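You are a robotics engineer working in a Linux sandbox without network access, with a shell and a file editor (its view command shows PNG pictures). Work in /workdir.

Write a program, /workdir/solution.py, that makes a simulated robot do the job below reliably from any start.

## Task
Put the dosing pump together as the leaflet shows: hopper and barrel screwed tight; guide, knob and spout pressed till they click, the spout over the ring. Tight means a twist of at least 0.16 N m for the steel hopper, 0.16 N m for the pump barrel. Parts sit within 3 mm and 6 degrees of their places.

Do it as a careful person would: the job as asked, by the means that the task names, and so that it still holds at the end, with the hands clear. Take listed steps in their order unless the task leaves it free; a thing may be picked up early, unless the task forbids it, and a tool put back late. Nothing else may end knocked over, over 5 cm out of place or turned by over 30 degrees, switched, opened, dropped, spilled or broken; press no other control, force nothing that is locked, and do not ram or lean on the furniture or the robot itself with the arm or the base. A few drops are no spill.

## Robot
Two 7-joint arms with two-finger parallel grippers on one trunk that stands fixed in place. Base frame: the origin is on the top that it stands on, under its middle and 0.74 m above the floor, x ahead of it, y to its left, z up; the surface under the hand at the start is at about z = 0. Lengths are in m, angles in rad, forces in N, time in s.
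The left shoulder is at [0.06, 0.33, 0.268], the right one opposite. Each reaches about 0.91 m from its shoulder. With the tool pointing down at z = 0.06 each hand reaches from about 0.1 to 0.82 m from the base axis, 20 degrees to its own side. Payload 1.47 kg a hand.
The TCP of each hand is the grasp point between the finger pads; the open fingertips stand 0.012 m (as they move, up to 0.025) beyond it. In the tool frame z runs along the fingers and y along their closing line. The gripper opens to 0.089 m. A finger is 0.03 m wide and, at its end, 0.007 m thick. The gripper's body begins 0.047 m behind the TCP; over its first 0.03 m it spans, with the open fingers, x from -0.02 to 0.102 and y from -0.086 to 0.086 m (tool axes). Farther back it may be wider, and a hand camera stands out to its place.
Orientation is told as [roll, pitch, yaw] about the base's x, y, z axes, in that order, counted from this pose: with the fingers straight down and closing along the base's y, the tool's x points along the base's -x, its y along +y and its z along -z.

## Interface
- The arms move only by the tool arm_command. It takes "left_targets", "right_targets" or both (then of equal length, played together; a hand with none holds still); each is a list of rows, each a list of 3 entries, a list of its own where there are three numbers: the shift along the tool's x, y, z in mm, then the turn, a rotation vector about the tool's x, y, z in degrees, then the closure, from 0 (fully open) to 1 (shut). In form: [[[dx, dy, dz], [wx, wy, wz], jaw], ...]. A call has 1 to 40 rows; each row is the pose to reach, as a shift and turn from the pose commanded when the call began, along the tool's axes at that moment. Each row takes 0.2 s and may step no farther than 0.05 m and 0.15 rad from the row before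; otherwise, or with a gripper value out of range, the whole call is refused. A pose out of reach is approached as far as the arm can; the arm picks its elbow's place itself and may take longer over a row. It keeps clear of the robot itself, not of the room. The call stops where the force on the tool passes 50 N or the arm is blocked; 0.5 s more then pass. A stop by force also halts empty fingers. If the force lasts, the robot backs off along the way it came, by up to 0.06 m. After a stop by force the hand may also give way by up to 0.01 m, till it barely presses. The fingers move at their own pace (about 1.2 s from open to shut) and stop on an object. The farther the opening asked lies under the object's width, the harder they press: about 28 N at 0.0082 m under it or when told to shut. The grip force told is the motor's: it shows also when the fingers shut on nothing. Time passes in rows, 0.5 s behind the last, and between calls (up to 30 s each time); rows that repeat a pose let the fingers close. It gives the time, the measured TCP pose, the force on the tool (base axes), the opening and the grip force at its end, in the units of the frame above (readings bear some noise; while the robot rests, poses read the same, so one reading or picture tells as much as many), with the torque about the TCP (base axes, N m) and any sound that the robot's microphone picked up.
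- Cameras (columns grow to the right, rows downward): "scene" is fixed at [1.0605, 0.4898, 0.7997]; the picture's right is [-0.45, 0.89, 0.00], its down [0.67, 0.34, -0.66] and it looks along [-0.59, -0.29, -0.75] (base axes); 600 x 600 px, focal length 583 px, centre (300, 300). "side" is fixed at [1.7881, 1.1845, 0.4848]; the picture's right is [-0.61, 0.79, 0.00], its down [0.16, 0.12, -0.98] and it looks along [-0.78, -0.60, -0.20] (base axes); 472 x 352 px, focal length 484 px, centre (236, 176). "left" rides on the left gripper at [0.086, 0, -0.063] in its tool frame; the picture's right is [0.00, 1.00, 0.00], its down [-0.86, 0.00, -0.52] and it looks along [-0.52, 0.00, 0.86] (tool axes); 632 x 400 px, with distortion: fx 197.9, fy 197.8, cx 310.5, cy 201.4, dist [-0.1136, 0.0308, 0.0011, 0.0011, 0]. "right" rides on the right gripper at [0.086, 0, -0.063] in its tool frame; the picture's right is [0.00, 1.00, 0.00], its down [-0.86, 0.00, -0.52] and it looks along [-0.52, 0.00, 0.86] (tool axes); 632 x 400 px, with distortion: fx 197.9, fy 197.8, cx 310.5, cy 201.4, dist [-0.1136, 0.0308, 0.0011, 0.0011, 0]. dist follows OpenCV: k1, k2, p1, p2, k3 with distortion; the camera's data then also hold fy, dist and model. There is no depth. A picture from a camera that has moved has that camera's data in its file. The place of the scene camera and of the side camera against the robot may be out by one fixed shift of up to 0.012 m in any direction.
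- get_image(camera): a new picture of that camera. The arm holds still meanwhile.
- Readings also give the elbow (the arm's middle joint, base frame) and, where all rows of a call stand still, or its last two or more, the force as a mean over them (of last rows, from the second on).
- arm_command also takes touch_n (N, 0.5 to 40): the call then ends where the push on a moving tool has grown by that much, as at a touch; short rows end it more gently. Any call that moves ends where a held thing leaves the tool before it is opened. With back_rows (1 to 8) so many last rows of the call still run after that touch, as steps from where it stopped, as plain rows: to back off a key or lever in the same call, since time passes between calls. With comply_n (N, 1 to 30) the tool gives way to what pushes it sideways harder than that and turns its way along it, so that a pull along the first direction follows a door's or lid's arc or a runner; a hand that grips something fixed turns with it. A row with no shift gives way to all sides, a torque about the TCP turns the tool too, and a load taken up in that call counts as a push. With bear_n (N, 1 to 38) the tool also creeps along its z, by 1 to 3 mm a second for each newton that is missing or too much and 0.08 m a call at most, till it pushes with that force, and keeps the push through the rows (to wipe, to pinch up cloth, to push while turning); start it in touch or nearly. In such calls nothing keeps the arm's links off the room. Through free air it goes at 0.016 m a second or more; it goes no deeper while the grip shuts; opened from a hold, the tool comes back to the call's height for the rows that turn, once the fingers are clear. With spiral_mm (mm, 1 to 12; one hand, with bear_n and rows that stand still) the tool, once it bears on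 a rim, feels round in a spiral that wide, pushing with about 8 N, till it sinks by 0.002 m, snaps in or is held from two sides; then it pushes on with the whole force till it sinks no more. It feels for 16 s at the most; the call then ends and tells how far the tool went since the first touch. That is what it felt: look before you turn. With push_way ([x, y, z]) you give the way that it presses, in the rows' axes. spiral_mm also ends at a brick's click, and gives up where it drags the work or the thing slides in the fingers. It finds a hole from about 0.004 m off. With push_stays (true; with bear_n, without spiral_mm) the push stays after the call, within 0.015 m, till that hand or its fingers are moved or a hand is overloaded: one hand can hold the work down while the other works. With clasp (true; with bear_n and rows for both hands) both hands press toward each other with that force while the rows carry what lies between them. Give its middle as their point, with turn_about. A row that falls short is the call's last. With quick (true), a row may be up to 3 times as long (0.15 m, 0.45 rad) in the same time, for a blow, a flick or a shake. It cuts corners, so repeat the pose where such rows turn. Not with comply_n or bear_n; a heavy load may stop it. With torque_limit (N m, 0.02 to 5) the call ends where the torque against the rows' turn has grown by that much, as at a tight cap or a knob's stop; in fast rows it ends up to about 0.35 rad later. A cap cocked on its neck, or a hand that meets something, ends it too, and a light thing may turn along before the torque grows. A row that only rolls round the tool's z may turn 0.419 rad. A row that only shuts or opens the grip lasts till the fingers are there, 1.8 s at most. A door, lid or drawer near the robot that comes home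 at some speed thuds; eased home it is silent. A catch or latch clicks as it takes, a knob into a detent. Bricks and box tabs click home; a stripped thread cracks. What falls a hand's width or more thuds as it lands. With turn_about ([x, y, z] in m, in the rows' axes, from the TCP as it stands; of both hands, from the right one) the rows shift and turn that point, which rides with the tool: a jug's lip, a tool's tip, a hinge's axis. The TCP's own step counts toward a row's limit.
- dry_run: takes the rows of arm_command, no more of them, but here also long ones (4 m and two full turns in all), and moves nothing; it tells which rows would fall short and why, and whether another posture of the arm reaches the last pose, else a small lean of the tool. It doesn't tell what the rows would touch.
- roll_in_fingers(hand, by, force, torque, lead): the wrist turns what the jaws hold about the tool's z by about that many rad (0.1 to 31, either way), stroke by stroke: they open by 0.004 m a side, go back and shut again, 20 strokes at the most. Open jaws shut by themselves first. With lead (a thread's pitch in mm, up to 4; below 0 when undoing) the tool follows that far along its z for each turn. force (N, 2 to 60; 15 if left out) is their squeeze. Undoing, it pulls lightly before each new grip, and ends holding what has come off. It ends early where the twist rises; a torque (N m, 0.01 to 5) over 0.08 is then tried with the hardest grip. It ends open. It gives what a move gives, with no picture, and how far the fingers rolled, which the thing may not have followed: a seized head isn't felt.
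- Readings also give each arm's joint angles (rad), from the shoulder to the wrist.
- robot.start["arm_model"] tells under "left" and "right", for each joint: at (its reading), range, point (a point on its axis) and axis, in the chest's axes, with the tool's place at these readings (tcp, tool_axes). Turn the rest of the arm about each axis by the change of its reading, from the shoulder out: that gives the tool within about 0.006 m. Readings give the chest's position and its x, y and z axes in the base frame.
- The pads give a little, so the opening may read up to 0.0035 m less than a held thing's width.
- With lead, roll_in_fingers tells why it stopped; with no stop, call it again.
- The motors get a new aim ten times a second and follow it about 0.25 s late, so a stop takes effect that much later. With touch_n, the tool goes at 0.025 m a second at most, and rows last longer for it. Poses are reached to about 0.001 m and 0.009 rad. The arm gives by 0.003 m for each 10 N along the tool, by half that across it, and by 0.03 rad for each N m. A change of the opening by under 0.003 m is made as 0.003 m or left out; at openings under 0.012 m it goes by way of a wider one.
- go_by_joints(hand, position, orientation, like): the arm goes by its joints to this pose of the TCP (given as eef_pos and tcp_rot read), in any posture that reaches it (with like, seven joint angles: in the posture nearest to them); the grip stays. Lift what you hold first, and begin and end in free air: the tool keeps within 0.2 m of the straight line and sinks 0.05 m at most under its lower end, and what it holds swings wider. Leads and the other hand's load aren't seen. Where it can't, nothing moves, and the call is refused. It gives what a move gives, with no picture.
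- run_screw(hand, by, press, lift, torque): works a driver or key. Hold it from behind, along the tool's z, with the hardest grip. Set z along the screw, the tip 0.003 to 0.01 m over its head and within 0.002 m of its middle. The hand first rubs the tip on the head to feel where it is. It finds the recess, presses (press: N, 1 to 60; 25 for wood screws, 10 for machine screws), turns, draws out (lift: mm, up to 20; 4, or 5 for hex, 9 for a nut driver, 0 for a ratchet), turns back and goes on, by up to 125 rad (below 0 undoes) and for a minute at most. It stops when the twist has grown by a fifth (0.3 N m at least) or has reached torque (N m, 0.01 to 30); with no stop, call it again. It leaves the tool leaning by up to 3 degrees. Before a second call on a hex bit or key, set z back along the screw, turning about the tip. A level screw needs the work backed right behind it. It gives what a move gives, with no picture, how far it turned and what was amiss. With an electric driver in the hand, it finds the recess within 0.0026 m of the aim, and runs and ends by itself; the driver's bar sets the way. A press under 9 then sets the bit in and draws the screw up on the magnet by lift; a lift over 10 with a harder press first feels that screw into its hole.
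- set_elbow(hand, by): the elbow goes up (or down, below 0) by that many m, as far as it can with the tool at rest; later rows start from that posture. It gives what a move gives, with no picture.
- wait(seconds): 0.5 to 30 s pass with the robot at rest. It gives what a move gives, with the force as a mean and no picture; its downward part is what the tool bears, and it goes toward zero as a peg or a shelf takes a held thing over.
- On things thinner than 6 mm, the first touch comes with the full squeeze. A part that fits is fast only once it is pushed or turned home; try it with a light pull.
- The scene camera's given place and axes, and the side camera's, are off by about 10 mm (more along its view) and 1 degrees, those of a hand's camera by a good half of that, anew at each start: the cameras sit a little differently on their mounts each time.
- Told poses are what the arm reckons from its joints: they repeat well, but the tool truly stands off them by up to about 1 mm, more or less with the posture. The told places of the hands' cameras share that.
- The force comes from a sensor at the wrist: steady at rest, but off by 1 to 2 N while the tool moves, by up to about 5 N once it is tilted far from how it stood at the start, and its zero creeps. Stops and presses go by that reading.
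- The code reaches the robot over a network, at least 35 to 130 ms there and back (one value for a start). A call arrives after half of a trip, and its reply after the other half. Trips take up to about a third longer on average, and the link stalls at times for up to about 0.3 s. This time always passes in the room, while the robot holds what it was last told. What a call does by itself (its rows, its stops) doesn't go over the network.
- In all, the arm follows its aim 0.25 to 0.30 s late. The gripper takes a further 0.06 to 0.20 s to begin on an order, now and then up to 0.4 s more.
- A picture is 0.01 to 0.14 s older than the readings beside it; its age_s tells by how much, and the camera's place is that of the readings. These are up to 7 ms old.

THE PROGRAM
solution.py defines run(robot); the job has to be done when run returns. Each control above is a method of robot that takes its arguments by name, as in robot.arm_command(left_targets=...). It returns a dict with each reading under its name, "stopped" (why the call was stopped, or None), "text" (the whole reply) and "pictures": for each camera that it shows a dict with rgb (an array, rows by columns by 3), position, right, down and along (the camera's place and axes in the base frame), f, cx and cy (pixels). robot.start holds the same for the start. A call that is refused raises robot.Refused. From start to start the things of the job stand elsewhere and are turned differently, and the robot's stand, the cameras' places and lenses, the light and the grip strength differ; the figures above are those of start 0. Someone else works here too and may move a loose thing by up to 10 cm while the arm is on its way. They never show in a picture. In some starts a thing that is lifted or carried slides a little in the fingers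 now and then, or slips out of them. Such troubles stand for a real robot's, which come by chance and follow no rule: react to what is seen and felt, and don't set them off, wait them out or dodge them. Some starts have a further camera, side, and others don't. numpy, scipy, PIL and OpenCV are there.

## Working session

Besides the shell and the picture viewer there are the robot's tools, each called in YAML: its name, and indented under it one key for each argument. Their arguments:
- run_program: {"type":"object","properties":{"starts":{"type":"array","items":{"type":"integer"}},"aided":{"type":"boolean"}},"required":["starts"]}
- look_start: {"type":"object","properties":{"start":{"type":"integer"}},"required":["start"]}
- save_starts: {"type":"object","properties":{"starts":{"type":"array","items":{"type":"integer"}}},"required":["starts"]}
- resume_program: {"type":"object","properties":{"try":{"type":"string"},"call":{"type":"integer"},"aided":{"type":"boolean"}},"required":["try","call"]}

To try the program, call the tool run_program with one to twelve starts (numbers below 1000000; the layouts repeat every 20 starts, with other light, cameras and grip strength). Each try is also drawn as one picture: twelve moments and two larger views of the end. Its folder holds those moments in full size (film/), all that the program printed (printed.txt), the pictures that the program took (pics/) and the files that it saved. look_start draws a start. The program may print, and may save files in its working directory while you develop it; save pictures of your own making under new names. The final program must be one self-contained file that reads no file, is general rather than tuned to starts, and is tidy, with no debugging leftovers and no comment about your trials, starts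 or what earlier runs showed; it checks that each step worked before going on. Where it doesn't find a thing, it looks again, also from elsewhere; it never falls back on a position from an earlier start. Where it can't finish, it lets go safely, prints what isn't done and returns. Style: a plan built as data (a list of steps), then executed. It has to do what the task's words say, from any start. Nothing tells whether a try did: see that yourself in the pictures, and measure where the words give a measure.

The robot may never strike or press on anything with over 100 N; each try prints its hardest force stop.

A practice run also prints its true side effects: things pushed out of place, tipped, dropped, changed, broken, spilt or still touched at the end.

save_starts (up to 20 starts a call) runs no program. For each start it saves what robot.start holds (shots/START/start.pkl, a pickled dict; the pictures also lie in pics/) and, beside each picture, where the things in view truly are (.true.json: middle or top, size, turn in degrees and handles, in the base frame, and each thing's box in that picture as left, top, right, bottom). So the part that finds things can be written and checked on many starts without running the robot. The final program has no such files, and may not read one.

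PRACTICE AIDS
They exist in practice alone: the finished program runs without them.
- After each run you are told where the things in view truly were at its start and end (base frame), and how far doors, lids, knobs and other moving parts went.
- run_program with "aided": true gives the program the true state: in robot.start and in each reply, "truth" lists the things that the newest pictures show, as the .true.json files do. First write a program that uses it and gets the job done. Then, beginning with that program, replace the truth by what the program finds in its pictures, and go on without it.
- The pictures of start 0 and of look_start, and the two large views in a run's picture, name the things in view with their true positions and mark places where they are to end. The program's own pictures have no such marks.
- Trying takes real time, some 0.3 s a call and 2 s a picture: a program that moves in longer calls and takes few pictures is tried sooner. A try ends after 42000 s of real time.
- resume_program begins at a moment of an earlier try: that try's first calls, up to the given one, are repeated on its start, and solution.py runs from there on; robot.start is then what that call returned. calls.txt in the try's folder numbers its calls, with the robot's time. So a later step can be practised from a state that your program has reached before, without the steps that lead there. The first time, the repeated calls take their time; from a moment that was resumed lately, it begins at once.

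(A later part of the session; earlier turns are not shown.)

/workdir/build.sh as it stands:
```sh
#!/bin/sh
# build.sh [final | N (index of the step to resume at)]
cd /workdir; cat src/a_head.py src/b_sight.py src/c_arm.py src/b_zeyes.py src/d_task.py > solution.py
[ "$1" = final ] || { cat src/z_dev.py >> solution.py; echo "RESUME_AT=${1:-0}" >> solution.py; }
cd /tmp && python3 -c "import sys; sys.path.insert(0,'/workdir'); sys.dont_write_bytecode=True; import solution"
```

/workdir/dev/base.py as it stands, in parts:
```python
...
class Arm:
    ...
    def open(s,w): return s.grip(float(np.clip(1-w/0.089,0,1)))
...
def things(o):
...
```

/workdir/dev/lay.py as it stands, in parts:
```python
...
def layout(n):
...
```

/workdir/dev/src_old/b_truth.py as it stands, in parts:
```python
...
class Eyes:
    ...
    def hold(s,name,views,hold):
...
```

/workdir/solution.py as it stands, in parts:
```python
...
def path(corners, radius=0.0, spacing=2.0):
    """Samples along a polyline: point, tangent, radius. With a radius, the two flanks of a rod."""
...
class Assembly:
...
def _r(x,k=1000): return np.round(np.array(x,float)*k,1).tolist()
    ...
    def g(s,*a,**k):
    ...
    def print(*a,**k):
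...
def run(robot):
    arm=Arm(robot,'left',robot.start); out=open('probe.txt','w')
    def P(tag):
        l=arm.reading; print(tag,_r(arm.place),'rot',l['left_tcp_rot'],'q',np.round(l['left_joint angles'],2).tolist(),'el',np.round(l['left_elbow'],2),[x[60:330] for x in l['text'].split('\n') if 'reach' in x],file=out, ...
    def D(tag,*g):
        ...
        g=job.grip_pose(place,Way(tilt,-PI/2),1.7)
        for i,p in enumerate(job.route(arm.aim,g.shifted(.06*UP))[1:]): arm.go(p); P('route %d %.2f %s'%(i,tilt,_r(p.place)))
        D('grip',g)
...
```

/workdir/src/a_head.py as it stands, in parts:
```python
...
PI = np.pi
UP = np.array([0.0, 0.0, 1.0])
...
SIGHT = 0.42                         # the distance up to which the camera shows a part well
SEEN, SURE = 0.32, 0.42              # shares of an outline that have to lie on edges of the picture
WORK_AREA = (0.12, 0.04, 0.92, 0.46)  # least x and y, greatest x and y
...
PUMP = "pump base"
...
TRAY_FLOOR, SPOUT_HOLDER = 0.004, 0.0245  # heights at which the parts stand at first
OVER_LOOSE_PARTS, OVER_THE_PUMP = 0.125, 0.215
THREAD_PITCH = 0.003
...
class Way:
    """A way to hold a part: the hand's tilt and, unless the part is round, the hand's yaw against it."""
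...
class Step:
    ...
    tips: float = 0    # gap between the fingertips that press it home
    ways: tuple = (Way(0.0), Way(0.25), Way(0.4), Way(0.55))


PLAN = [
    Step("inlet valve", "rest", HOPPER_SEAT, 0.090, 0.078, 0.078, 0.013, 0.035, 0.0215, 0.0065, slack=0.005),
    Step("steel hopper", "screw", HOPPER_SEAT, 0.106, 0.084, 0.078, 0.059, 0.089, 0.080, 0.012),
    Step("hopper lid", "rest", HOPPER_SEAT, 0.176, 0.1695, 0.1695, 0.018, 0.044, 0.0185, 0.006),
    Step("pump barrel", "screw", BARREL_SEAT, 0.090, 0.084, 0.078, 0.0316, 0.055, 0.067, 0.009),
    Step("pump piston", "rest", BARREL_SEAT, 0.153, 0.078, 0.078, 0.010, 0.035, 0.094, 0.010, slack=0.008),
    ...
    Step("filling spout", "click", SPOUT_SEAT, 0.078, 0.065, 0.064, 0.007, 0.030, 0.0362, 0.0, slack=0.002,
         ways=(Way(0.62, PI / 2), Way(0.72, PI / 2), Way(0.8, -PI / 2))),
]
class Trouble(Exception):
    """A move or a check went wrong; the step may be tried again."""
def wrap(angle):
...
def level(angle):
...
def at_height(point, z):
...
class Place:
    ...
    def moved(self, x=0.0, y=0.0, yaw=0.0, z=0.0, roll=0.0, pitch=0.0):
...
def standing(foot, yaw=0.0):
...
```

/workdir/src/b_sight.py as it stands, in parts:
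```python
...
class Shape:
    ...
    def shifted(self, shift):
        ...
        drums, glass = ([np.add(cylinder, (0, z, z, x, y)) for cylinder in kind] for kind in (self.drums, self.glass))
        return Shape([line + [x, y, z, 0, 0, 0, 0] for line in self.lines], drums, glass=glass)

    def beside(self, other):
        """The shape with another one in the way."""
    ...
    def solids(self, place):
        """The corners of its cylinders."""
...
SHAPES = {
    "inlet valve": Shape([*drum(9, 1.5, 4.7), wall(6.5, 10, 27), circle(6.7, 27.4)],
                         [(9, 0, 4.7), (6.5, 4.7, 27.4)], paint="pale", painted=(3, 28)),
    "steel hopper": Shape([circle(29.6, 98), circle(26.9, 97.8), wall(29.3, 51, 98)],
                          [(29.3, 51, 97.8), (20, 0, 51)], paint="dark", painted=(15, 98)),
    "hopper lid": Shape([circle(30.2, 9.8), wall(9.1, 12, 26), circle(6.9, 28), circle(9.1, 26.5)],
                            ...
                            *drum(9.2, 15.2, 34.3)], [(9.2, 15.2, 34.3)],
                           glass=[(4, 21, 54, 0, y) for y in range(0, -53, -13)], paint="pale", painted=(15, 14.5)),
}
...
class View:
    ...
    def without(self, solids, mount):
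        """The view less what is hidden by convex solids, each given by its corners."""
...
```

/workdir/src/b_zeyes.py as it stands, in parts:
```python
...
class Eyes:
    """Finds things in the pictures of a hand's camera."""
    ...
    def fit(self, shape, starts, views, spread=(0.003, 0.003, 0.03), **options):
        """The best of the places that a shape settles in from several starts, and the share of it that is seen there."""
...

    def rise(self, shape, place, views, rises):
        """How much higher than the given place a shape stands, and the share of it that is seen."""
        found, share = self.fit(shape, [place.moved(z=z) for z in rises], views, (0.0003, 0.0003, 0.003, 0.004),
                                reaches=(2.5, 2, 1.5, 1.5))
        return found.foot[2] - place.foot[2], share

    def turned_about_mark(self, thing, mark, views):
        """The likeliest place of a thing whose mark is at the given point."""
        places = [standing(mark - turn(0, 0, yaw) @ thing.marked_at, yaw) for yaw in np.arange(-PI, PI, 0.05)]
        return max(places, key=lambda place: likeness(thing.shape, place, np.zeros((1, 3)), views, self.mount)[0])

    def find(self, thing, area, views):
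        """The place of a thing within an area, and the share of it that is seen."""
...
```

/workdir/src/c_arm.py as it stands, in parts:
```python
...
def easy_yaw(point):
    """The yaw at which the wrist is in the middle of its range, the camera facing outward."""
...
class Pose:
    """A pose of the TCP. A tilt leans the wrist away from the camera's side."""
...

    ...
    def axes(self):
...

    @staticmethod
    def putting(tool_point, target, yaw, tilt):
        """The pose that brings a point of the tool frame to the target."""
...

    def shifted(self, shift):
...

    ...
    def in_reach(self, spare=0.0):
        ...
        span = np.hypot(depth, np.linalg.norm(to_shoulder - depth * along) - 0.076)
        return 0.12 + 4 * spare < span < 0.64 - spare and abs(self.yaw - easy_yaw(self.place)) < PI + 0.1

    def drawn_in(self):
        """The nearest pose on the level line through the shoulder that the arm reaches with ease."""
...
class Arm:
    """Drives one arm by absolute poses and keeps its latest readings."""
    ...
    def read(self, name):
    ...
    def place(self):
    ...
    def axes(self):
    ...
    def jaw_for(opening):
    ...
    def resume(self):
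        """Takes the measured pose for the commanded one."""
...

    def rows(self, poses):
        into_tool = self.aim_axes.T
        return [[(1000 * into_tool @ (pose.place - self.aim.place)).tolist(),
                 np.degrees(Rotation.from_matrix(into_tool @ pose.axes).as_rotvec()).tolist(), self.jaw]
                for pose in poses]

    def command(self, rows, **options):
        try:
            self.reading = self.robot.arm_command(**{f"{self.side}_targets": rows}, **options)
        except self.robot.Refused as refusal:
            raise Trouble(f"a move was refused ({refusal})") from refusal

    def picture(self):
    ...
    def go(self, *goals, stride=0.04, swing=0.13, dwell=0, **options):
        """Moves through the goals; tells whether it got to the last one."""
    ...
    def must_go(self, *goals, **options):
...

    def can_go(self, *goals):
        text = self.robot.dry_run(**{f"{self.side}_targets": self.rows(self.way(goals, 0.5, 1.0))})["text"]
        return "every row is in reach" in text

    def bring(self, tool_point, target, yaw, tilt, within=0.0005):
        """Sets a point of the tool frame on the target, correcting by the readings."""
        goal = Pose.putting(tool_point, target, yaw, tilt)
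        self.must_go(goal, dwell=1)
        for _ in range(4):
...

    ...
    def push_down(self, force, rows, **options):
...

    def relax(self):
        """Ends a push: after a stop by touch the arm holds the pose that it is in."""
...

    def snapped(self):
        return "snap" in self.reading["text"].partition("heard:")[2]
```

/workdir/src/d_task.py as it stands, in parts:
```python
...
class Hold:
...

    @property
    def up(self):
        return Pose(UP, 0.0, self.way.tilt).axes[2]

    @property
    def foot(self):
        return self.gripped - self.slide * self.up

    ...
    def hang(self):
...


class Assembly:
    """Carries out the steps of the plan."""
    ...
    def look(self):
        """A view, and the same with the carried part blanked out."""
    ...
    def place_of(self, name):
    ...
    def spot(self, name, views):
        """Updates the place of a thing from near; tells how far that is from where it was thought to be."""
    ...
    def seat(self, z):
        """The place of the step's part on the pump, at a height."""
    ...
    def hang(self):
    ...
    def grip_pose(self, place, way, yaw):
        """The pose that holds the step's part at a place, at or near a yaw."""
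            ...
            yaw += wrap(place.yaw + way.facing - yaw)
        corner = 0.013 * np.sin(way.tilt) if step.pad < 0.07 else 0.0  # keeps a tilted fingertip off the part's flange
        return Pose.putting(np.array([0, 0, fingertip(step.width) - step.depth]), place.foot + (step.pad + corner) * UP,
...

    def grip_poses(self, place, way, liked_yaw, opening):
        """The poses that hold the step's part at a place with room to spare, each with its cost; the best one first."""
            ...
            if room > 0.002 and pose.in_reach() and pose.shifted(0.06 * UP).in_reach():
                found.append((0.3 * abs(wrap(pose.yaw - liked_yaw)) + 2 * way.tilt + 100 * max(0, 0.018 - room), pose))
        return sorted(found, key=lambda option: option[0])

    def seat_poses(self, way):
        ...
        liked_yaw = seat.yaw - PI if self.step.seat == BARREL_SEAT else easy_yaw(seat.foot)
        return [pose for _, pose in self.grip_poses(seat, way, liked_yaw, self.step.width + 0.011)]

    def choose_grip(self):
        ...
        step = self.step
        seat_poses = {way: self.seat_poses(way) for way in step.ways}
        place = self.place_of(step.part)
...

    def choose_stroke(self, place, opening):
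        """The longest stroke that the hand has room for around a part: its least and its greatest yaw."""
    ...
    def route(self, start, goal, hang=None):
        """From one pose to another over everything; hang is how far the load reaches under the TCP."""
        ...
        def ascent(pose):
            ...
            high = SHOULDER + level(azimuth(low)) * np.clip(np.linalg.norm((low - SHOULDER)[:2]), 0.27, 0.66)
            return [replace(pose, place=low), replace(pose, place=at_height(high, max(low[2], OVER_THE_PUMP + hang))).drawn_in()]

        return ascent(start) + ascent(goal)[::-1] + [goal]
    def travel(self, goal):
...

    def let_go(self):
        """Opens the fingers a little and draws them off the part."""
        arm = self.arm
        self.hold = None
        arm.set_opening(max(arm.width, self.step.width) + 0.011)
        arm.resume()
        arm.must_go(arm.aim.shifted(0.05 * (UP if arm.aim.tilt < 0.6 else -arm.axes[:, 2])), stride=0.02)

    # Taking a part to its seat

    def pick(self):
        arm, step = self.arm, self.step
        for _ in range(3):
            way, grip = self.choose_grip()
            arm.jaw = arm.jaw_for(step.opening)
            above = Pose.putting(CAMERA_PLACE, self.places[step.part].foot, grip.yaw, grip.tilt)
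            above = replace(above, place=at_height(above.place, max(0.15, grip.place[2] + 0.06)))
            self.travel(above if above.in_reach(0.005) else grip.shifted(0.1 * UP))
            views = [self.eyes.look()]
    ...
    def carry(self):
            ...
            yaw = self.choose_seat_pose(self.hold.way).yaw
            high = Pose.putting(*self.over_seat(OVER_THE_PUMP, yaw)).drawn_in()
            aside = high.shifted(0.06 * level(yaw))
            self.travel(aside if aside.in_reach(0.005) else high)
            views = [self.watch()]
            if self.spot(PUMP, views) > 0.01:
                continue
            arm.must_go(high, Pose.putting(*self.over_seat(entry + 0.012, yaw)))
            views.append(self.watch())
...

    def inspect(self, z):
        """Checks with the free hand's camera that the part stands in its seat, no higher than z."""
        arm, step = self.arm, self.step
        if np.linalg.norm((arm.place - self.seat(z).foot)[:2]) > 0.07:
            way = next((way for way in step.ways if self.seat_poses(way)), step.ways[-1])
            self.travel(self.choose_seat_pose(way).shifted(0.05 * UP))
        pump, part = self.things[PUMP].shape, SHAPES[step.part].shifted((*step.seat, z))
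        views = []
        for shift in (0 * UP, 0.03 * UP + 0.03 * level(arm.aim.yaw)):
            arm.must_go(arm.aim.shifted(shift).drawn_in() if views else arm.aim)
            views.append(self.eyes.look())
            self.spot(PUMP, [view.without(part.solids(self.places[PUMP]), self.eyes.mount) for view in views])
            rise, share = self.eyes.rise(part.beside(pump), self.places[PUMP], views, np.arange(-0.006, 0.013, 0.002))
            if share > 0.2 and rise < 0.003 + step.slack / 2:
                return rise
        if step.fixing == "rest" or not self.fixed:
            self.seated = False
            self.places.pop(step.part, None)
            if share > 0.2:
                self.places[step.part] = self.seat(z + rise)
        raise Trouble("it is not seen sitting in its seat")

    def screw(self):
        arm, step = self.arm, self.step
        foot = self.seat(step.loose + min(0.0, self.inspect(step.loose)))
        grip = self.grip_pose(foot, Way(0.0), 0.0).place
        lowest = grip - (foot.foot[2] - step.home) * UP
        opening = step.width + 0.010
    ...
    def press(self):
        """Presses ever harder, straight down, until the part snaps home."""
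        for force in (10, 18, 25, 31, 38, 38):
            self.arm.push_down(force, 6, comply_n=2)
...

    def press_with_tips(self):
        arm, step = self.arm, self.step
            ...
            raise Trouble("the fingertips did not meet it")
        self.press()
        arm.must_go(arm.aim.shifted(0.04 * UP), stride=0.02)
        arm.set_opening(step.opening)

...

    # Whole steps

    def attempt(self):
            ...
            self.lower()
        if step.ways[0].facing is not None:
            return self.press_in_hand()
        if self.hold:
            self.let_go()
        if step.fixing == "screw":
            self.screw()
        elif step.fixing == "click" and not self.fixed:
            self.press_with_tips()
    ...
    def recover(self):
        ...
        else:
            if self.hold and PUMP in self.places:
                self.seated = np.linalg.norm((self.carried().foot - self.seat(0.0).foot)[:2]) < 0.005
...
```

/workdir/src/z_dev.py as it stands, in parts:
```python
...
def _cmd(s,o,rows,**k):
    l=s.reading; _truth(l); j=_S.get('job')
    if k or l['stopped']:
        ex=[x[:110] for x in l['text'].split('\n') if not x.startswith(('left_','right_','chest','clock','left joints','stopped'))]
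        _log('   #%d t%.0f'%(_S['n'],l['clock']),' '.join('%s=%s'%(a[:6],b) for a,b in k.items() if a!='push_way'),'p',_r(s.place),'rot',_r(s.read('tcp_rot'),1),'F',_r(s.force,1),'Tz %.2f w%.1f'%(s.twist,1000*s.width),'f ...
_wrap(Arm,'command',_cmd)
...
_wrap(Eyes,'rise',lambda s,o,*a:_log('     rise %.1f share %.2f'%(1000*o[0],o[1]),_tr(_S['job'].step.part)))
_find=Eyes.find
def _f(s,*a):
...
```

```bash
cd /workdir && python3 - <<'E'
s=open('src/d_task.py').read()
s=s.replace('''            return [replace(pose, place=low), replace(pose, place=at_height(high, max(low[2], OVER_THE_PUMP + hang))).drawn_in()]
''','''            high = at_height(high, max(low[2], OVER_THE_PUMP + hang))
            return [replace(pose, place=low), Pose(high, pose.yaw, 0.0 if pose.is_slanted else pose.tilt).drawn_in()]
''')
s=s.replace("corner = 0.013 * np.sin(way.tilt)","corner = 0.013 * abs(np.sin(way.tilt))")
s=s.replace("(UP if arm.aim.tilt < 0.6 else -arm.axes[:, 2])","(-arm.axes[:, 2] if arm.aim.is_slanted else UP)")
open('src/d_task.py','w').write(s)
c=open('src/c_arm.py').read()
c=c.replace('''    @staticmethod
    def putting''','''    @property
    def is_slanted(self):
        return abs(self.tilt) > 0.57

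    @staticmethod
    def putting''').replace("return 0.12 + 4 * spare < span < 0.64 - spare","return 0.16 + spare < span < 0.644 - spare")
open('src/c_arm.py','w').write(c)
h=open('src/a_head.py').read().replace("0.125, 0.215","0.125, 0.225"); open('src/a_head.py','w').write(h)
E
./build.sh; python3 - >> solution.py <<'E'
import sys; sys.path.insert(0,'/workdir/dev'); from lay import layout
print('BASES=',{n:(*layout(n)['dosing pump base']['centre'][:2],layout(n)['dosing pump base']['yaw']) for n in range(20) if n!=9})
E
cat >> solution.py <<'E'
def run(robot):
    arm=Arm(robot,'left',robot.start); out=open('probe.txt','w')
    def P(tag):
        l=arm.reading; print(tag,_r(arm.place),'rot',l['left_tcp_rot'],'q',np.round(l['left_joint angles'],2).tolist(),'el',np.round(l['left_elbow'],2),[x[60:330] for x in l['text'].split('\n') if 'reach' in x],file=out,flush=True)
    def D(*g):
        t=robot.dry_run(left_targets=arm.rows(arm.way(g,.5,1.)))['text']
        return 'ok' if 'every row is in' in t else t[28:100].replace('the arm ','').replace('row ','')
    job=Assembly(arm); job.step=PLAN[-1]; place=standing([.2444,.2556,.0245],np.radians(-171.4)); P('start')
    arm.jaw=arm.jaw_for(.03); R={n:[] for n in BASES}
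    for tilt in (-.62,.62):
        way=Way(tilt,np.sign(tilt)*PI/2); g=job.grip_pose(place,way,easy_yaw(place.foot))
        for i,p in enumerate(job.route(arm.aim,g.shifted(.03*UP))[1:]): arm.go(p); P('route %d %.2f'%(i,tilt))
        print(D(g),file=out); arm.picture()
        for n,(x,y,yaw) in BASES.items():
            job.places[PUMP]=standing([x,y,0],np.radians(yaw)); seat=job.seat(.065); p=job.grip_pose(seat,way,easy_yaw(seat.foot))
            R[n].append('sw%.1f %s'%(p.yaw-easy_yaw(p.place),D(*job.route(arm.aim,p,.063))))
        if tilt<0:
            x,y,yaw=BASES[6]; job.places[PUMP]=standing([x,y,0],np.radians(yaw)); seat=job.seat(.065); p=job.grip_pose(seat,way,easy_yaw(seat.foot))
            for i,p in enumerate(job.route(arm.aim,p.shifted(.025*UP),.063)[1:]): arm.go(p); P('  seat %d'%i)
            arm.picture()
    for n in R: print(n,BASES[n][2],' | '.join(R[n]),file=out)
E
```

```text
(no output)
```

resume_program:
  try: "017_start6"
  call: 315

```text
start 6: the program ran to its end; ended at 529 s after 55 calls; force stops 0; side effects: none; picture: runs/020_start6/film.png
truly, at the start (base frame, m): dosing pump base middle [0.561, 0.224, 0.045], turned -102.0 degrees; inlet valve middle [0.694, 0.313, 0.018], turned -179.0 degrees; pump piston middle [0.334, 0.162, 0.056], turned -172.0 degrees; hopper lid middle [0.774, 0.3, 0.018], turned -179.0 degrees; steel hopper middle [0.771, 0.195, 0.053], turned -179.0 degrees; pump barrel middle [0.254, 0.151, 0.042], turned -172.0 degrees; rod guide middle [0.326, 0.227, 0.012], turned -172.0 degrees; piston knob middle [0.317, 0.293, 0.016], turned -172.0 degrees; filling spout middle [0.241, 0.278, 0.052], turned -172.0 degrees; dosing pump leaflet middle [0.464, -0.112, 0.133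], turned -176.0 degrees; washed pump tray middle [0.286, 0.216, 0.02], turned -172.0 degrees
truly, at the end (base frame, m): dosing pump base middle [0.561, 0.224, 0.045], turned -102.0 degrees; pump piston middle [0.579, 0.211, 0.13], turned 117.0 degrees; hopper lid middle [0.594, 0.279, 0.183], turned 179.0 degrees; steel hopper middle [0.594, 0.28, 0.127], turned -164.0 degrees; pump barrel middle [0.579, 0.212, 0.116], turned 139.0 degrees; rod guide middle [0.579, 0.212, 0.152], turned 129.0 degrees; piston knob middle [0.579, 0.211, 0.186], turned 90.0 degrees; filling spout middle [0.241, 0.278, 0.052], turned -172.0 degrees; washed pump tray middle [0.286, 0.216, 0.02], turned -172.0 degrees; spa pack middle [0.305, 0.105, -0.187], turned -180.0 degrees; dosing pump leaflet middle [0.464, -0.112, 0.133], turned -176.0 degrees
```

```bash
cd /workdir && cat runs/020_start6/probe.txt; ls runs/020_start6/pics
```

```text
start [580.6, 212.4, 261.9] rot [0.0, 0.003, 1.349] q [0.25, 0.2, -0.04, 1.7, 0.01, 1.24, -1.58] el [0.17 0.31 0.55] []
route 0 -0.62 [580.6, 212.4, 261.8] rot [0.0, 0.003, 1.349] q [0.25, 0.2, -0.04, 1.7, 0.01, 1.24, -1.58] el [0.17 0.31 0.55] []
route 1 -0.62 [303.7, 213.8, 249.6] rot [-0.002, 0.0, 1.721] q [0.32, -0.74, 0.1, 2.6, 0.07, 1.28, -1.05] el [-0.09  0.37  0.52] []
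route 2 -0.62 [246.3, 241.0, 150.2] rot [0.003, -0.625, 1.716] q [0.3, -0.45, 0.52, 2.69, -0.18, 1.34, -0.62] el [-0.03  0.33  0.55] []
route 3 -0.62 [246.1, 241.2, 118.9] rot [0.005, -0.623, 1.716] q [0.28, -0.36, 0.54, 2.73, -0.2, 1.23, -0.56] el [-0.01  0.32  0.56] []
ok
  seat 0 [303.8, 214.0, 287.3] rot [0.002, -0.002, 1.721] q [0.32, -0.73, 0.09, 2.48, 0.06, 1.39, -1.04] el [-0.09  0.38  0.52] []
  seat 1 [580.2, 153.2, 287.8] rot [-0.002, -0.004, 2.929] q [0.16, 0.25, 0.2, 1.56, -0.05, 1.34, 0.15] el [0.18 0.3  0.54] []
  seat 2 [578.7, 154.3, 187.1] rot [0.005, -0.618, 2.934] q [0.22, 1.13, 0.33, 0.44, -0.18, 2.2, 0.19] el [0.33 0.25 0.35] []
  seat 3 [580.7, 152.1, 153.8] rot [-0.003, -0.621, 2.939] q [0.19, 1.08, 0.34, 0.63, -0.18, 2.07, 0.21] el [0.33 0.26 0.36] []
route 0 0.62 [580.5, 152.4, 250.3] rot [-0.002, 0.002, 2.932] q [0.06, 0.27, 0.31, 1.65, -0.09, 1.23, 0.18] el [0.18 0.31 0.54] []
route 1 0.62 [303.8, 213.9, 249.9] rot [-0.002, -0.002, -1.416] q [-0.03, -0.79, 0.37, 2.58, 0.27, 1.32, 1.89] el [-0.11  0.31  0.51] []
route 2 0.62 [246.2, 241.7, 150.4] rot [0.002, 0.625, -1.421] q [-0.1, -0.63, 0.91, 2.7, 0.04, 1.32, 2.29] el [-0.08  0.27  0.52] []
route 3 0.62 [246.5, 241.3, 118.4] rot [0.0, 0.624, -1.419] q [-0.15, -0.55, 0.99, 2.74, 0.04, 1.21, 2.35] el [-0.06  0.27  0.53] []
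ok
0 13.0 sw2.0 6, 7, 8 (6: joint 7 at its end (1 is at the shoulder); short by  | sw-1.1 ok
1 -104.0 sw0.2 ok | sw-3.0 6, 7, 8 (6: would meet the robot's body; short by 0.005 
2 144.0 sw-2.1 ok | sw1.0 ok
3 80.0 sw3.0 ok | sw-0.2 ok
4 114.0 sw-2.6 ok | sw0.6 ok
5 -111.0 sw-0.0 ok | sw3.1 ok
6 -102.0 sw0.1 ok | sw-3.0 6, 7, 8, 9 (6: joint 7 at its end (1 is at the shoulder); short 
7 116.0 sw-2.5 ok | sw0.6 ok
8 4.0 sw1.8 ok | sw-1.3 6, 7, 8 (6: joint 7 at its end (1 is at the shoulder); short by 
10 64.0 sw2.7 6, 7 (6: joint 7 at its end (1 is at the shoulder); short by 0.0 | sw-0.5 ok
11 -69.0 sw0.7 ok | sw-2.4 6, 7, 8, 9 (6: joint 7 at its end (1 is at the shoulder); short 
12 -53.0 sw0.9 ok | sw-2.2 6, 7, 8, 9 (6: joint 7 at its end (1 is at the shoulder); short 
13 -22.0 sw1.4 ok | sw-1.8 6, 7, 8 (6: joint 7 at its end (1 is at the shoulder); short by 
14 -59.0 sw0.9 ok | sw-2.3 6, 7, 8, 9 (6: joint 7 at its end (1 is at the shoulder); short 
15 55.0 sw2.6 ok | sw-0.6 ok
16 86.0 sw-3.0 ok | sw0.1 ok
17 87.0 sw3.1 ok | sw-0.0 ok
18 91.0 sw-2.9 ok | sw0.2 ok
19 67.0 sw2.9 6 (6: joint 7 at its end (1 is at the shoulder); short by 0.001  | sw-0.3 ok
357_left.json
357_left.png
363_left.json
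363_left.png
387_left.json
387_left.png
393_left.json
393_left.png
```

```bash
cd /workdir && python3 - <<'E'
import cv2,glob,numpy as np
f=['runs/020_start6/pics/357_left.png','runs/020_start6/pics/363_left.png']+sorted(glob.glob('runs/017_start0/pics/*left.png'))[-3::2]
im=[cv2.imread(x)[::-1,::-1] for x in f]; print(f)
cv2.imwrite('view/c.png',np.vstack([np.hstack(im[:2]),np.hstack(im[2:])]))
E
```

```text
['runs/020_start6/pics/357_left.png', 'runs/020_start6/pics/363_left.png', 'runs/017_start0/pics/382_left.png', 'runs/017_start0/pics/397_left.png']
```

View /workdir/view/c.png

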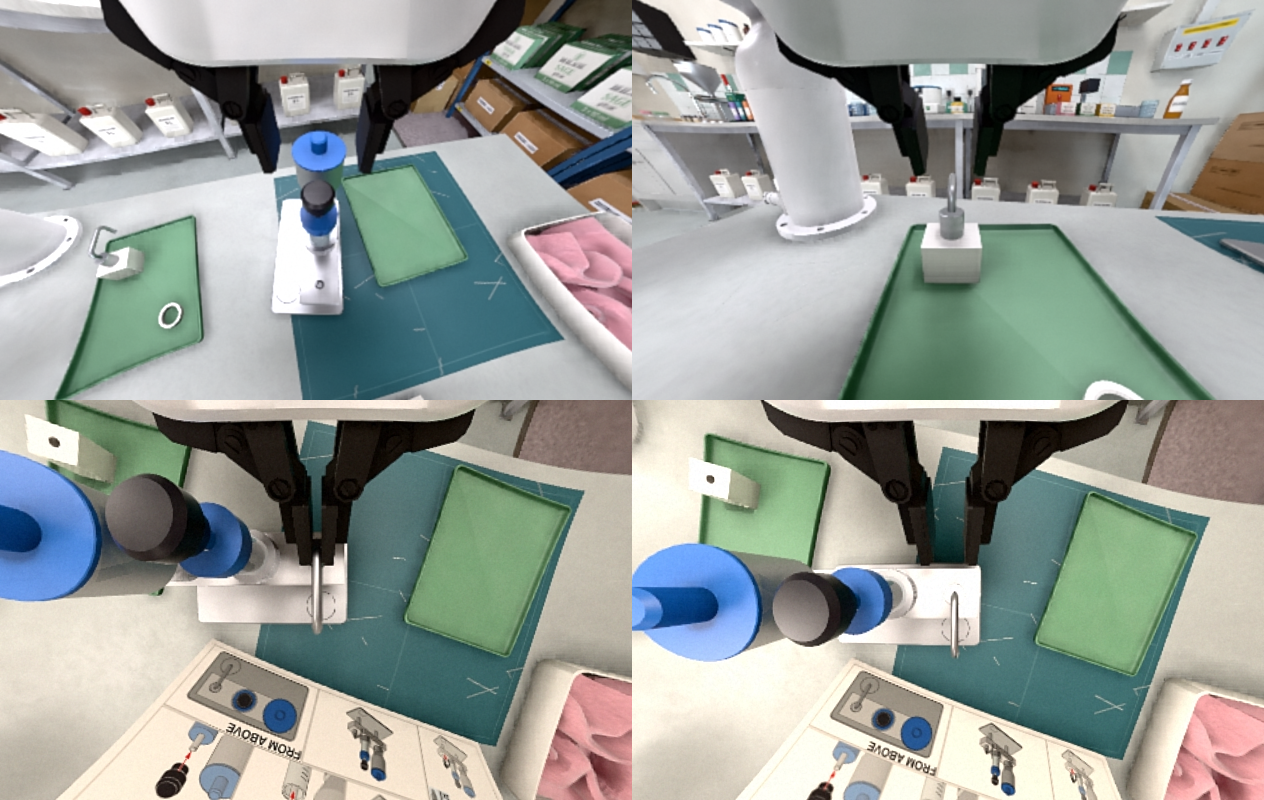

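```bash
cd /workdir && python3 - <<'E'
def sub(s,a,b):
    assert s.count(a)==1,(s.count(a),a); return s.replace(a,b)
def between(s,a,b,new):
    i=s.index(a); j=s.index(b,i); return s[:i]+new+s[j:]
h=open('src/a_head.py').read()
h=sub(h,"ways=(Way(0.62, PI / 2), Way(0.72, PI / 2), Way(0.8, -PI / 2))),","ways=tuple(Way(side * tilt, side * PI / 2) for side in (1, -1) for tilt in (0.58, 0.63, 0.7))),")
h=sub(h,'''Way(0.55))

''','''Way(0.55))

    @property
    def is_round(self):
        return self.ways[0].facing is None

''')
open('src/a_head.py','w').write(h)
c=open('src/c_arm.py').read()
c=between(c,'    def rows(self','    def command','''    def rows(self, poses):
        into_tool, rows, last = self.aim_axes.T, [], np.zeros(3)
        for pose in poses:
            short = Rotation.from_matrix(into_tool @ pose.axes).as_rotvec(degrees=True)
            long = short * (1 - 360 / max(np.linalg.norm(short), 1e-9))
            last = long if np.linalg.norm(long - last) < np.linalg.norm(short - last) - 90 else short
            rows.append([(1000 * into_tool @ (pose.place - self.aim.place)).tolist(), last.tolist(), self.jaw])
        return rows

''')
c=between(c,'    def can_go','    def bring','''    def can_go(self, *goals):
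        try:
            reply = self.robot.dry_run(**{f"{self.side}_targets": self.rows(self.way(goals, 0.5, 1.0))})
        except self.robot.Refused:
            return False
        return "every row is in reach" in reply["text"]

''')
c=between(c,'    def relax','    def snapped','''    def push_on(self, **options):
        """Aims 6 mm deeper than the arm does now."""
        self.command([[(self.axes.T @ UP * -depth).tolist(), [0, 0, 0], self.jaw] for depth in (2, 4, 6)], **options)
        self.resume()

    def relax(self):
        """Ends a push: after a stop by touch the arm holds the pose that it is in."""
        if not self.reading["stopped"]:
            self.push_on(touch_n=2)

''')
open('src/c_arm.py','w').write(c)
e=open('src/b_zeyes.py').read()
e=between(e,'    def rise','    def turned_about','''    def rise(self, shape, place, views, rises):
        """How much higher than the given place a shape stands, and the share of it that is seen."""
        found, share = self.fit(shape, [place.moved(z=z) for z in rises], views, (0.0003, 0.0003, 0.003, 0.004),
                                reaches=(2.5, 2, 1.5, 1.5))
        return found.foot[2] - place.foot[2], share

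    def swing(self, shape, place, views):
        """How far a shape is turned from the given place, and the share of it that is seen."""
        found, share = self.fit(shape, [place.moved(yaw=yaw) for yaw in np.arange(-0.2, 0.21, 0.1)], views, (0.0005, 0.0005, 0.1))
        return wrap(found.yaw - place.yaw), share

''')
open('src/b_zeyes.py','w').write(e)
s=open('src/d_task.py').read()
s=sub(s,"found.append((0.3 * abs(wrap(pose.yaw - liked_yaw)) + 2 * way.tilt + 100 * max(0, 0.018 - room), pose))",
'''cost = 0.3 * abs(wrap(pose.yaw - liked_yaw)) + abs(way.tilt) + 100 * max(0, 0.018 - room)
                found.append((cost + 0.5 * (not pose.in_reach(0.012)), pose))''')
s=sub(s,"return [pose for _, pose in self.grip_poses(seat, way, liked_yaw, self.step.width + 0.011)]","return self.grip_poses(seat, way, liked_yaw, self.step.width + 0.011)")
s=between(s,"        seat_poses = {way","    def choose_stroke",'''        at_seat = {way: self.seat_poses(way) for way in step.ways}
        place = self.place_of(step.part)
        options = [(cost + at_seat[way][0][0] + sum(abs(np.sin(pose.yaw - bad)) < 0.5 for bad in self.bad_grips), way, pose)
                   for way in step.ways if at_seat[way]
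                   for cost, pose in self.grip_poses(place, way, easy_yaw(place.foot), step.opening)]
        for _, way, pose in sorted(options, key=lambda option: option[0])[:12]:
            onward = [] if step.is_round else self.route(pose, at_seat[way][0][1], 0.065)
            if self.arm.can_go(*self.route(self.arm.aim, pose), *onward):
                return way, pose
        raise Trouble("the hand cannot get at it")

    def choose_seat_pose(self, way):
        for _, pose in self.seat_poses(way)[:12]:
            if self.arm.can_go(*self.route(self.arm.aim, pose)):
                return pose
        raise Trouble("the hand cannot get at its seat")

''')
s=sub(s,'''    def let_go(self):''','''    def go_to_lookout(self, yaw, tilt=0.0):
        """Takes the camera over the seat, high above the pump."""
        pose = Pose(self.seat(OVER_THE_PUMP + self.hang()).foot + 0.06 * level(yaw), yaw, tilt)
        self.travel((replace(pose, tilt=0.0) if pose.is_slanted else pose).drawn_in())

    def is_over_seat(self):
        return np.linalg.norm((self.arm.place - self.seat(0.0).foot)[:2]) < 0.03 and not self.arm.aim.is_slanted

    def go_over_seat(self):
        if not self.is_over_seat():
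            self.travel(self.choose_seat_pose(Way(0.0)).shifted(0.05 * UP))

    def let_go(self):''')
s=sub(s,"above if above.in_reach(0.005) else grip.shifted(0.1 * UP)","above if above.in_reach(0.005) and way.tilt >= 0 else grip.shifted(0.08 * UP)")
s=between(s,"            high = Pose.putting(*self.over_seat(OVER_THE_PUMP","            views = [self.watch()]","            self.go_to_lookout(yaw, self.hold.way.tilt)\n")
s=sub(s,"arm.must_go(high, Pose.putting(*self.over_seat(entry + 0.012, yaw)))","self.travel(Pose.putting(*self.over_seat(entry + 0.012, yaw)))")
s=between(s,"    def inspect(self","    def screw(self",'''    def inspect(self, z):
        """Checks by sight that the part stands in its seat, no higher than z; tells how much higher it is."""
        arm, step = self.arm, self.step
        pump, part = self.things[PUMP].shape, SHAPES[step.part].beside(self.things[PUMP].shape.shifted((*-np.array(step.seat), -z)))
        for look_again in (False, True):
            if look_again or not self.is_over_seat():
                self.go_to_lookout(arm.aim.yaw - look_again * 0.8 * np.sign(arm.aim.yaw - easy_yaw(arm.place)))
            view = self.eyes.look()
            self.spot(PUMP, [view.without(SHAPES[step.part].solids(self.seat(z)), self.eyes.mount)])
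            if step.is_round:
                rise, share = self.eyes.rise(part, self.seat(z), [view], np.arange(-0.006, 0.013, 0.002))
                right = rise < 0.003 + step.slack / 2
            else:
                swing, share = self.eyes.swing(part, self.seat(z), [view])
                rise, right = 0.0, abs(swing) < np.radians(5)
            if right and share > GLIMPSED:
                return rise
        if step.fixing == "rest" or not self.fixed:
            self.seated = False
            self.places.pop(step.part, None)
            if share > GLIMPSED:
                self.places[step.part] = self.seat(z + rise)
        raise Trouble("it is not seen sitting in its seat")

''')
s=sub(s,"        pump, part = self.things[PUMP].shape, SHAPES","        part = SHAPES")
s=sub(s,"        grip = self.grip_pose(foot, Way(0.0), 0.0).place\n","        self.go_over_seat()\n        grip = self.grip_pose(foot, Way(0.0), 0.0).place\n")
s=sub(s,"        self.inspect(step.loose)\n        top","        self.inspect(step.loose)\n        self.go_over_seat()\n        top")
s=between(s,"        for force in (10, 18","    def press_with_tips",'''        arm = self.arm
        for force in (10, 18, 25, 31, 38, 38):
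            arm.push_down(force, 6, comply_n=2)
            if arm.snapped():
                break
        else:
            arm.push_on()
        self.fixed = arm.snapped()
        arm.relax()
        if not self.fixed:
            raise Trouble("it does not click")

''')
s=between(s,"        self.press()\n        facing","    # Whole steps","        self.press()\n\n")
s=between(s,"        if step.ways[0].facing is not None:","        if step.fixing ==",'''        if self.hold:
            if not step.is_round:
                self.press_in_hand()
            self.let_go()
''')
s=sub(s,'''            if self.hold and PUMP in self.places:''','''            if self.hold and step.is_round and PUMP in self.places:''')
s=sub(s,'''        else:
            if self.hold and step.is_round''','''        else:
            self.seated &= step.is_round or self.fixed
            if self.hold and step.is_round''')
open('src/d_task.py','w').write(s)
h=open('src/a_head.py').read()
h=sub(h,"SEEN, SURE = 0.32, 0.42              #","GLIMPSED, SEEN, SURE = 0.2, 0.32, 0.42  #"); open('src/a_head.py','w').write(h)
b=open('src/b_sight.py').read()
b=sub(b,"        return Shape([line + [x, y, z, 0, 0, 0, 0] for line in self.lines], drums, glass=glass)",
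"        boxes = tuple(np.add(box, (x, x, y, y, z)) for box in self.boxes)\n        return Shape([line + [x, y, z, 0, 0, 0, 0] for line in self.lines], drums, boxes, glass)")
b=sub(b,'''glass=[(4, 21, 54, 0, y) for y in range(0, -53, -13)], paint="pale", painted=(15, 14.5)),''','''glass=[(4, 21 if y < -50 else 46, 54, 0, y) for y in range(0, -53, -13)]),''')
open('src/b_sight.py','w').write(b)
z=open('src/z_dev.py').read()
z=sub(z,"_find=Eyes.find","_wrap(Eyes,'swing',lambda s,o,*a:_log('     swing %.1f share %.2f'%(np.degrees(o[0]),o[1]),_tr(_S['job'].step.part)))\n_find=Eyes.find")
z=sub(z,"'rot',_r(s.read('tcp_rot'),1),","'rot',np.round(s.read('tcp_rot'),2).tolist(),")
z=sub(z,"    if k or l['stopped']:","    if k or l['stopped'] or 'heard' in l['text'] or 'reach' in l['text']:")
open('src/z_dev.py','w').write(z)
E
./build.sh 7
```

```text
(no output)
```

resume_program:
  try: "017_start6"
  call: 315
  aided: true

```text
start 6: the program ran to its end; ended at 610 s after 52 calls; force stops 0; side effects: none; picture: runs/021_start6/film.png
truly, at the start (base frame, m): dosing pump base middle [0.561, 0.224, 0.045], turned -102.0 degrees; inlet valve middle [0.694, 0.313, 0.018], turned -179.0 degrees; pump piston middle [0.334, 0.162, 0.056], turned -172.0 degrees; hopper lid middle [0.774, 0.3, 0.018], turned -179.0 degrees; steel hopper middle [0.771, 0.195, 0.053], turned -179.0 degrees; pump barrel middle [0.254, 0.151, 0.042], turned -172.0 degrees; rod guide middle [0.326, 0.227, 0.012], turned -172.0 degrees; piston knob middle [0.317, 0.293, 0.016], turned -172.0 degrees; filling spout middle [0.241, 0.278, 0.052], turned -172.0 degrees; dosing pump leaflet middle [0.464, -0.112, 0.133], turned -176.0 degrees; washed pump tray middle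 [0.286, 0.216, 0.02], turned -172.0 degrees
truly, at the end (base frame, m): dosing pump base middle [0.561, 0.224, 0.045], turned -102.0 degrees; pump piston middle [0.579, 0.211, 0.13], turned 117.0 degrees; hopper lid middle [0.594, 0.279, 0.183], turned 179.0 degrees; steel hopper middle [0.594, 0.28, 0.127], turned -164.0 degrees; pump barrel middle [0.579, 0.212, 0.116], turned 139.0 degrees; rod guide middle [0.579, 0.212, 0.152], turned 129.0 degrees; piston knob middle [0.579, 0.211, 0.186], turned 90.0 degrees; filling spout middle [0.545, 0.16, 0.091], turned -103.0 degrees; dosing pump leaflet middle [0.464, -0.112, 0.133], turned -176.0 degrees; washed hopper tray middle [0.74, 0.249, 0.006], turned -179.0 degrees; washed pump tray middle [0.286, 0.216, 0.02], turned -172.0 degrees
filling spout: the arm stopped short (out of reach)
Not done: filling spout (the arm stopped short (out of reach))
```

```bash
cd /workdir && cut -c1-200 runs/021_start6/log.txt
```

```text
#1 attempt filling spout
#1 survey 
     FIND [245.2, 254.9, 24.5] y-170.7 share 0.59
     FIND [561.0, 223.2, 0.0] y-102.3 share 0.55
  mount [-4.3, 1.6, -16.1, -5.9, 14.6, -0.8]
     follow 9 [244.5, 255.1, 24.5] y-171.6 share 0.62
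     follow 9 [561.5, 223.2, 0.0] y-102.4 share 0.64
    grip Way(tilt=-0.58, facing=-1.5707963267948966) swivel -0.98
     follow 1 [244.9, 254.9, 24.5] y-171.8 share 0.70
    spot filling spout pic 10 moved 0.6 TRUE [241.0, 278.0] y-172.0 t1 z[24.0, 80.0]
     follow 1 [244.9, 255.1, 24.5] y-172.2 share 0.64
     follow 2 [244.9, 254.9, 24.5] y-172.1 share 0.68
    spot filling spout pic 11 moved 0.5 TRUE [241.0, 278.0] y-172.0 t1 z[24.0, 80.0]
#26 grip 
   #32 t580 touch_=6 p [246.5, 241.3, 87.8] rot [0.0, -0.58, 1.71] F [1.3, -1.8, 0.6] Tz 0.07 w29.9   
#34 carry 
     follow 1 [561.6, 223.0, 0.0] y-102.4 share 0.60
    spot pump base pic 12 moved 0.2 TRUE [561.0, 224.0] y-102.0 t0 z[0.0, 90.0]
     follow 1 [561.5, 224.0, 0.0] y-102.8 share 0.51
     follow 2 [561.6, 223.5, 0.0] y-102.5 share 0.54
    spot pump base pic 13 moved 0.6 TRUE [561.0, 224.0] y-102.0 t0 z[0.0, 90.0]
#41 lower 
   #42 t596 touch_=3 p [580.7, 151.8, 128.1] rot [0.0, -0.58, 2.92] F [1.2, 1.0, 2.9] Tz 0.10 w6.4 foot [566.7, 154.9, 64.6] w 1 (left hand): the force on the too 
    DOWN filling spout [566.7, 154.9, 64.6] seat [566.9, 154.7, 65.0] TRUE [544.0, 160.0] y-103.0 t1 z[64.0, 120.0]
     follow 1 [562.7, 223.0, 0.0] y-102.2 share 0.48
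    spot pump base pic 14 moved 1.5 TRUE [561.0, 224.0] y-102.0 t0 z[0.0, 90.0]
#43 press 
   #44 t599 bear_n=10 comply=2 p [581.1, 151.7, 127.9] rot [0.0, -0.58, 2.92] F [0.1, 1.4, 9.3] Tz 0.10 w6.4 foot [567.0, 154.8, 64.4]  
   #45 t601 bear_n=18 comply=2 p [581.2, 151.6, 127.7] rot [0.0, -0.58, 2.92] F [0.4, 1.2, 17.5] Tz 0.09 w6.4 foot [567.3, 154.6, 64.2]  
   #46 t602 bear_n=25 comply=2 p [581.7, 151.6, 122.8] rot [0.0, -0.58, 2.92] F [-0.2, 1.4, 20.2] Tz 0.08 w6.4 foot [567.4, 154.6, 59.4]  ['heard: snap']
   #47 t604 touch_=2 p [581.6, 151.6, 122.8] rot [0.0, -0.58, 2.92] F [5.5, -0.6, 0.6] Tz 0.06 w6.4 foot [567.5, 154.7, 59.3] w 2 (left hand): the force on the too 
   #49 t606  p [594.5, 149.5, 145.5] rot [0.0, -0.58, 2.92] F [1.4, 0.7, 1.2] Tz 0.07 w17.9   ['left hand out of reach, approached as far as the arm can: row 2 (row 2: the arm is stretched; short by 0
PRINT filling spout: the arm stopped short (out of reach)
#49 recover 
   #51 t608  p [594.3, 149.5, 146.9] rot [-0.0, -0.58, 2.92] F [1.3, 0.7, 1.3] Tz 0.07 w28.8   ['left hand out of reach, approached as far as the arm can: row 1 (row 1: the arm is stretched; short by 
PRINT Not done: filling spout (the arm stopped short (out of reach))
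#51 withdraw 
end calls 52 t 609.8 cpu 42
```

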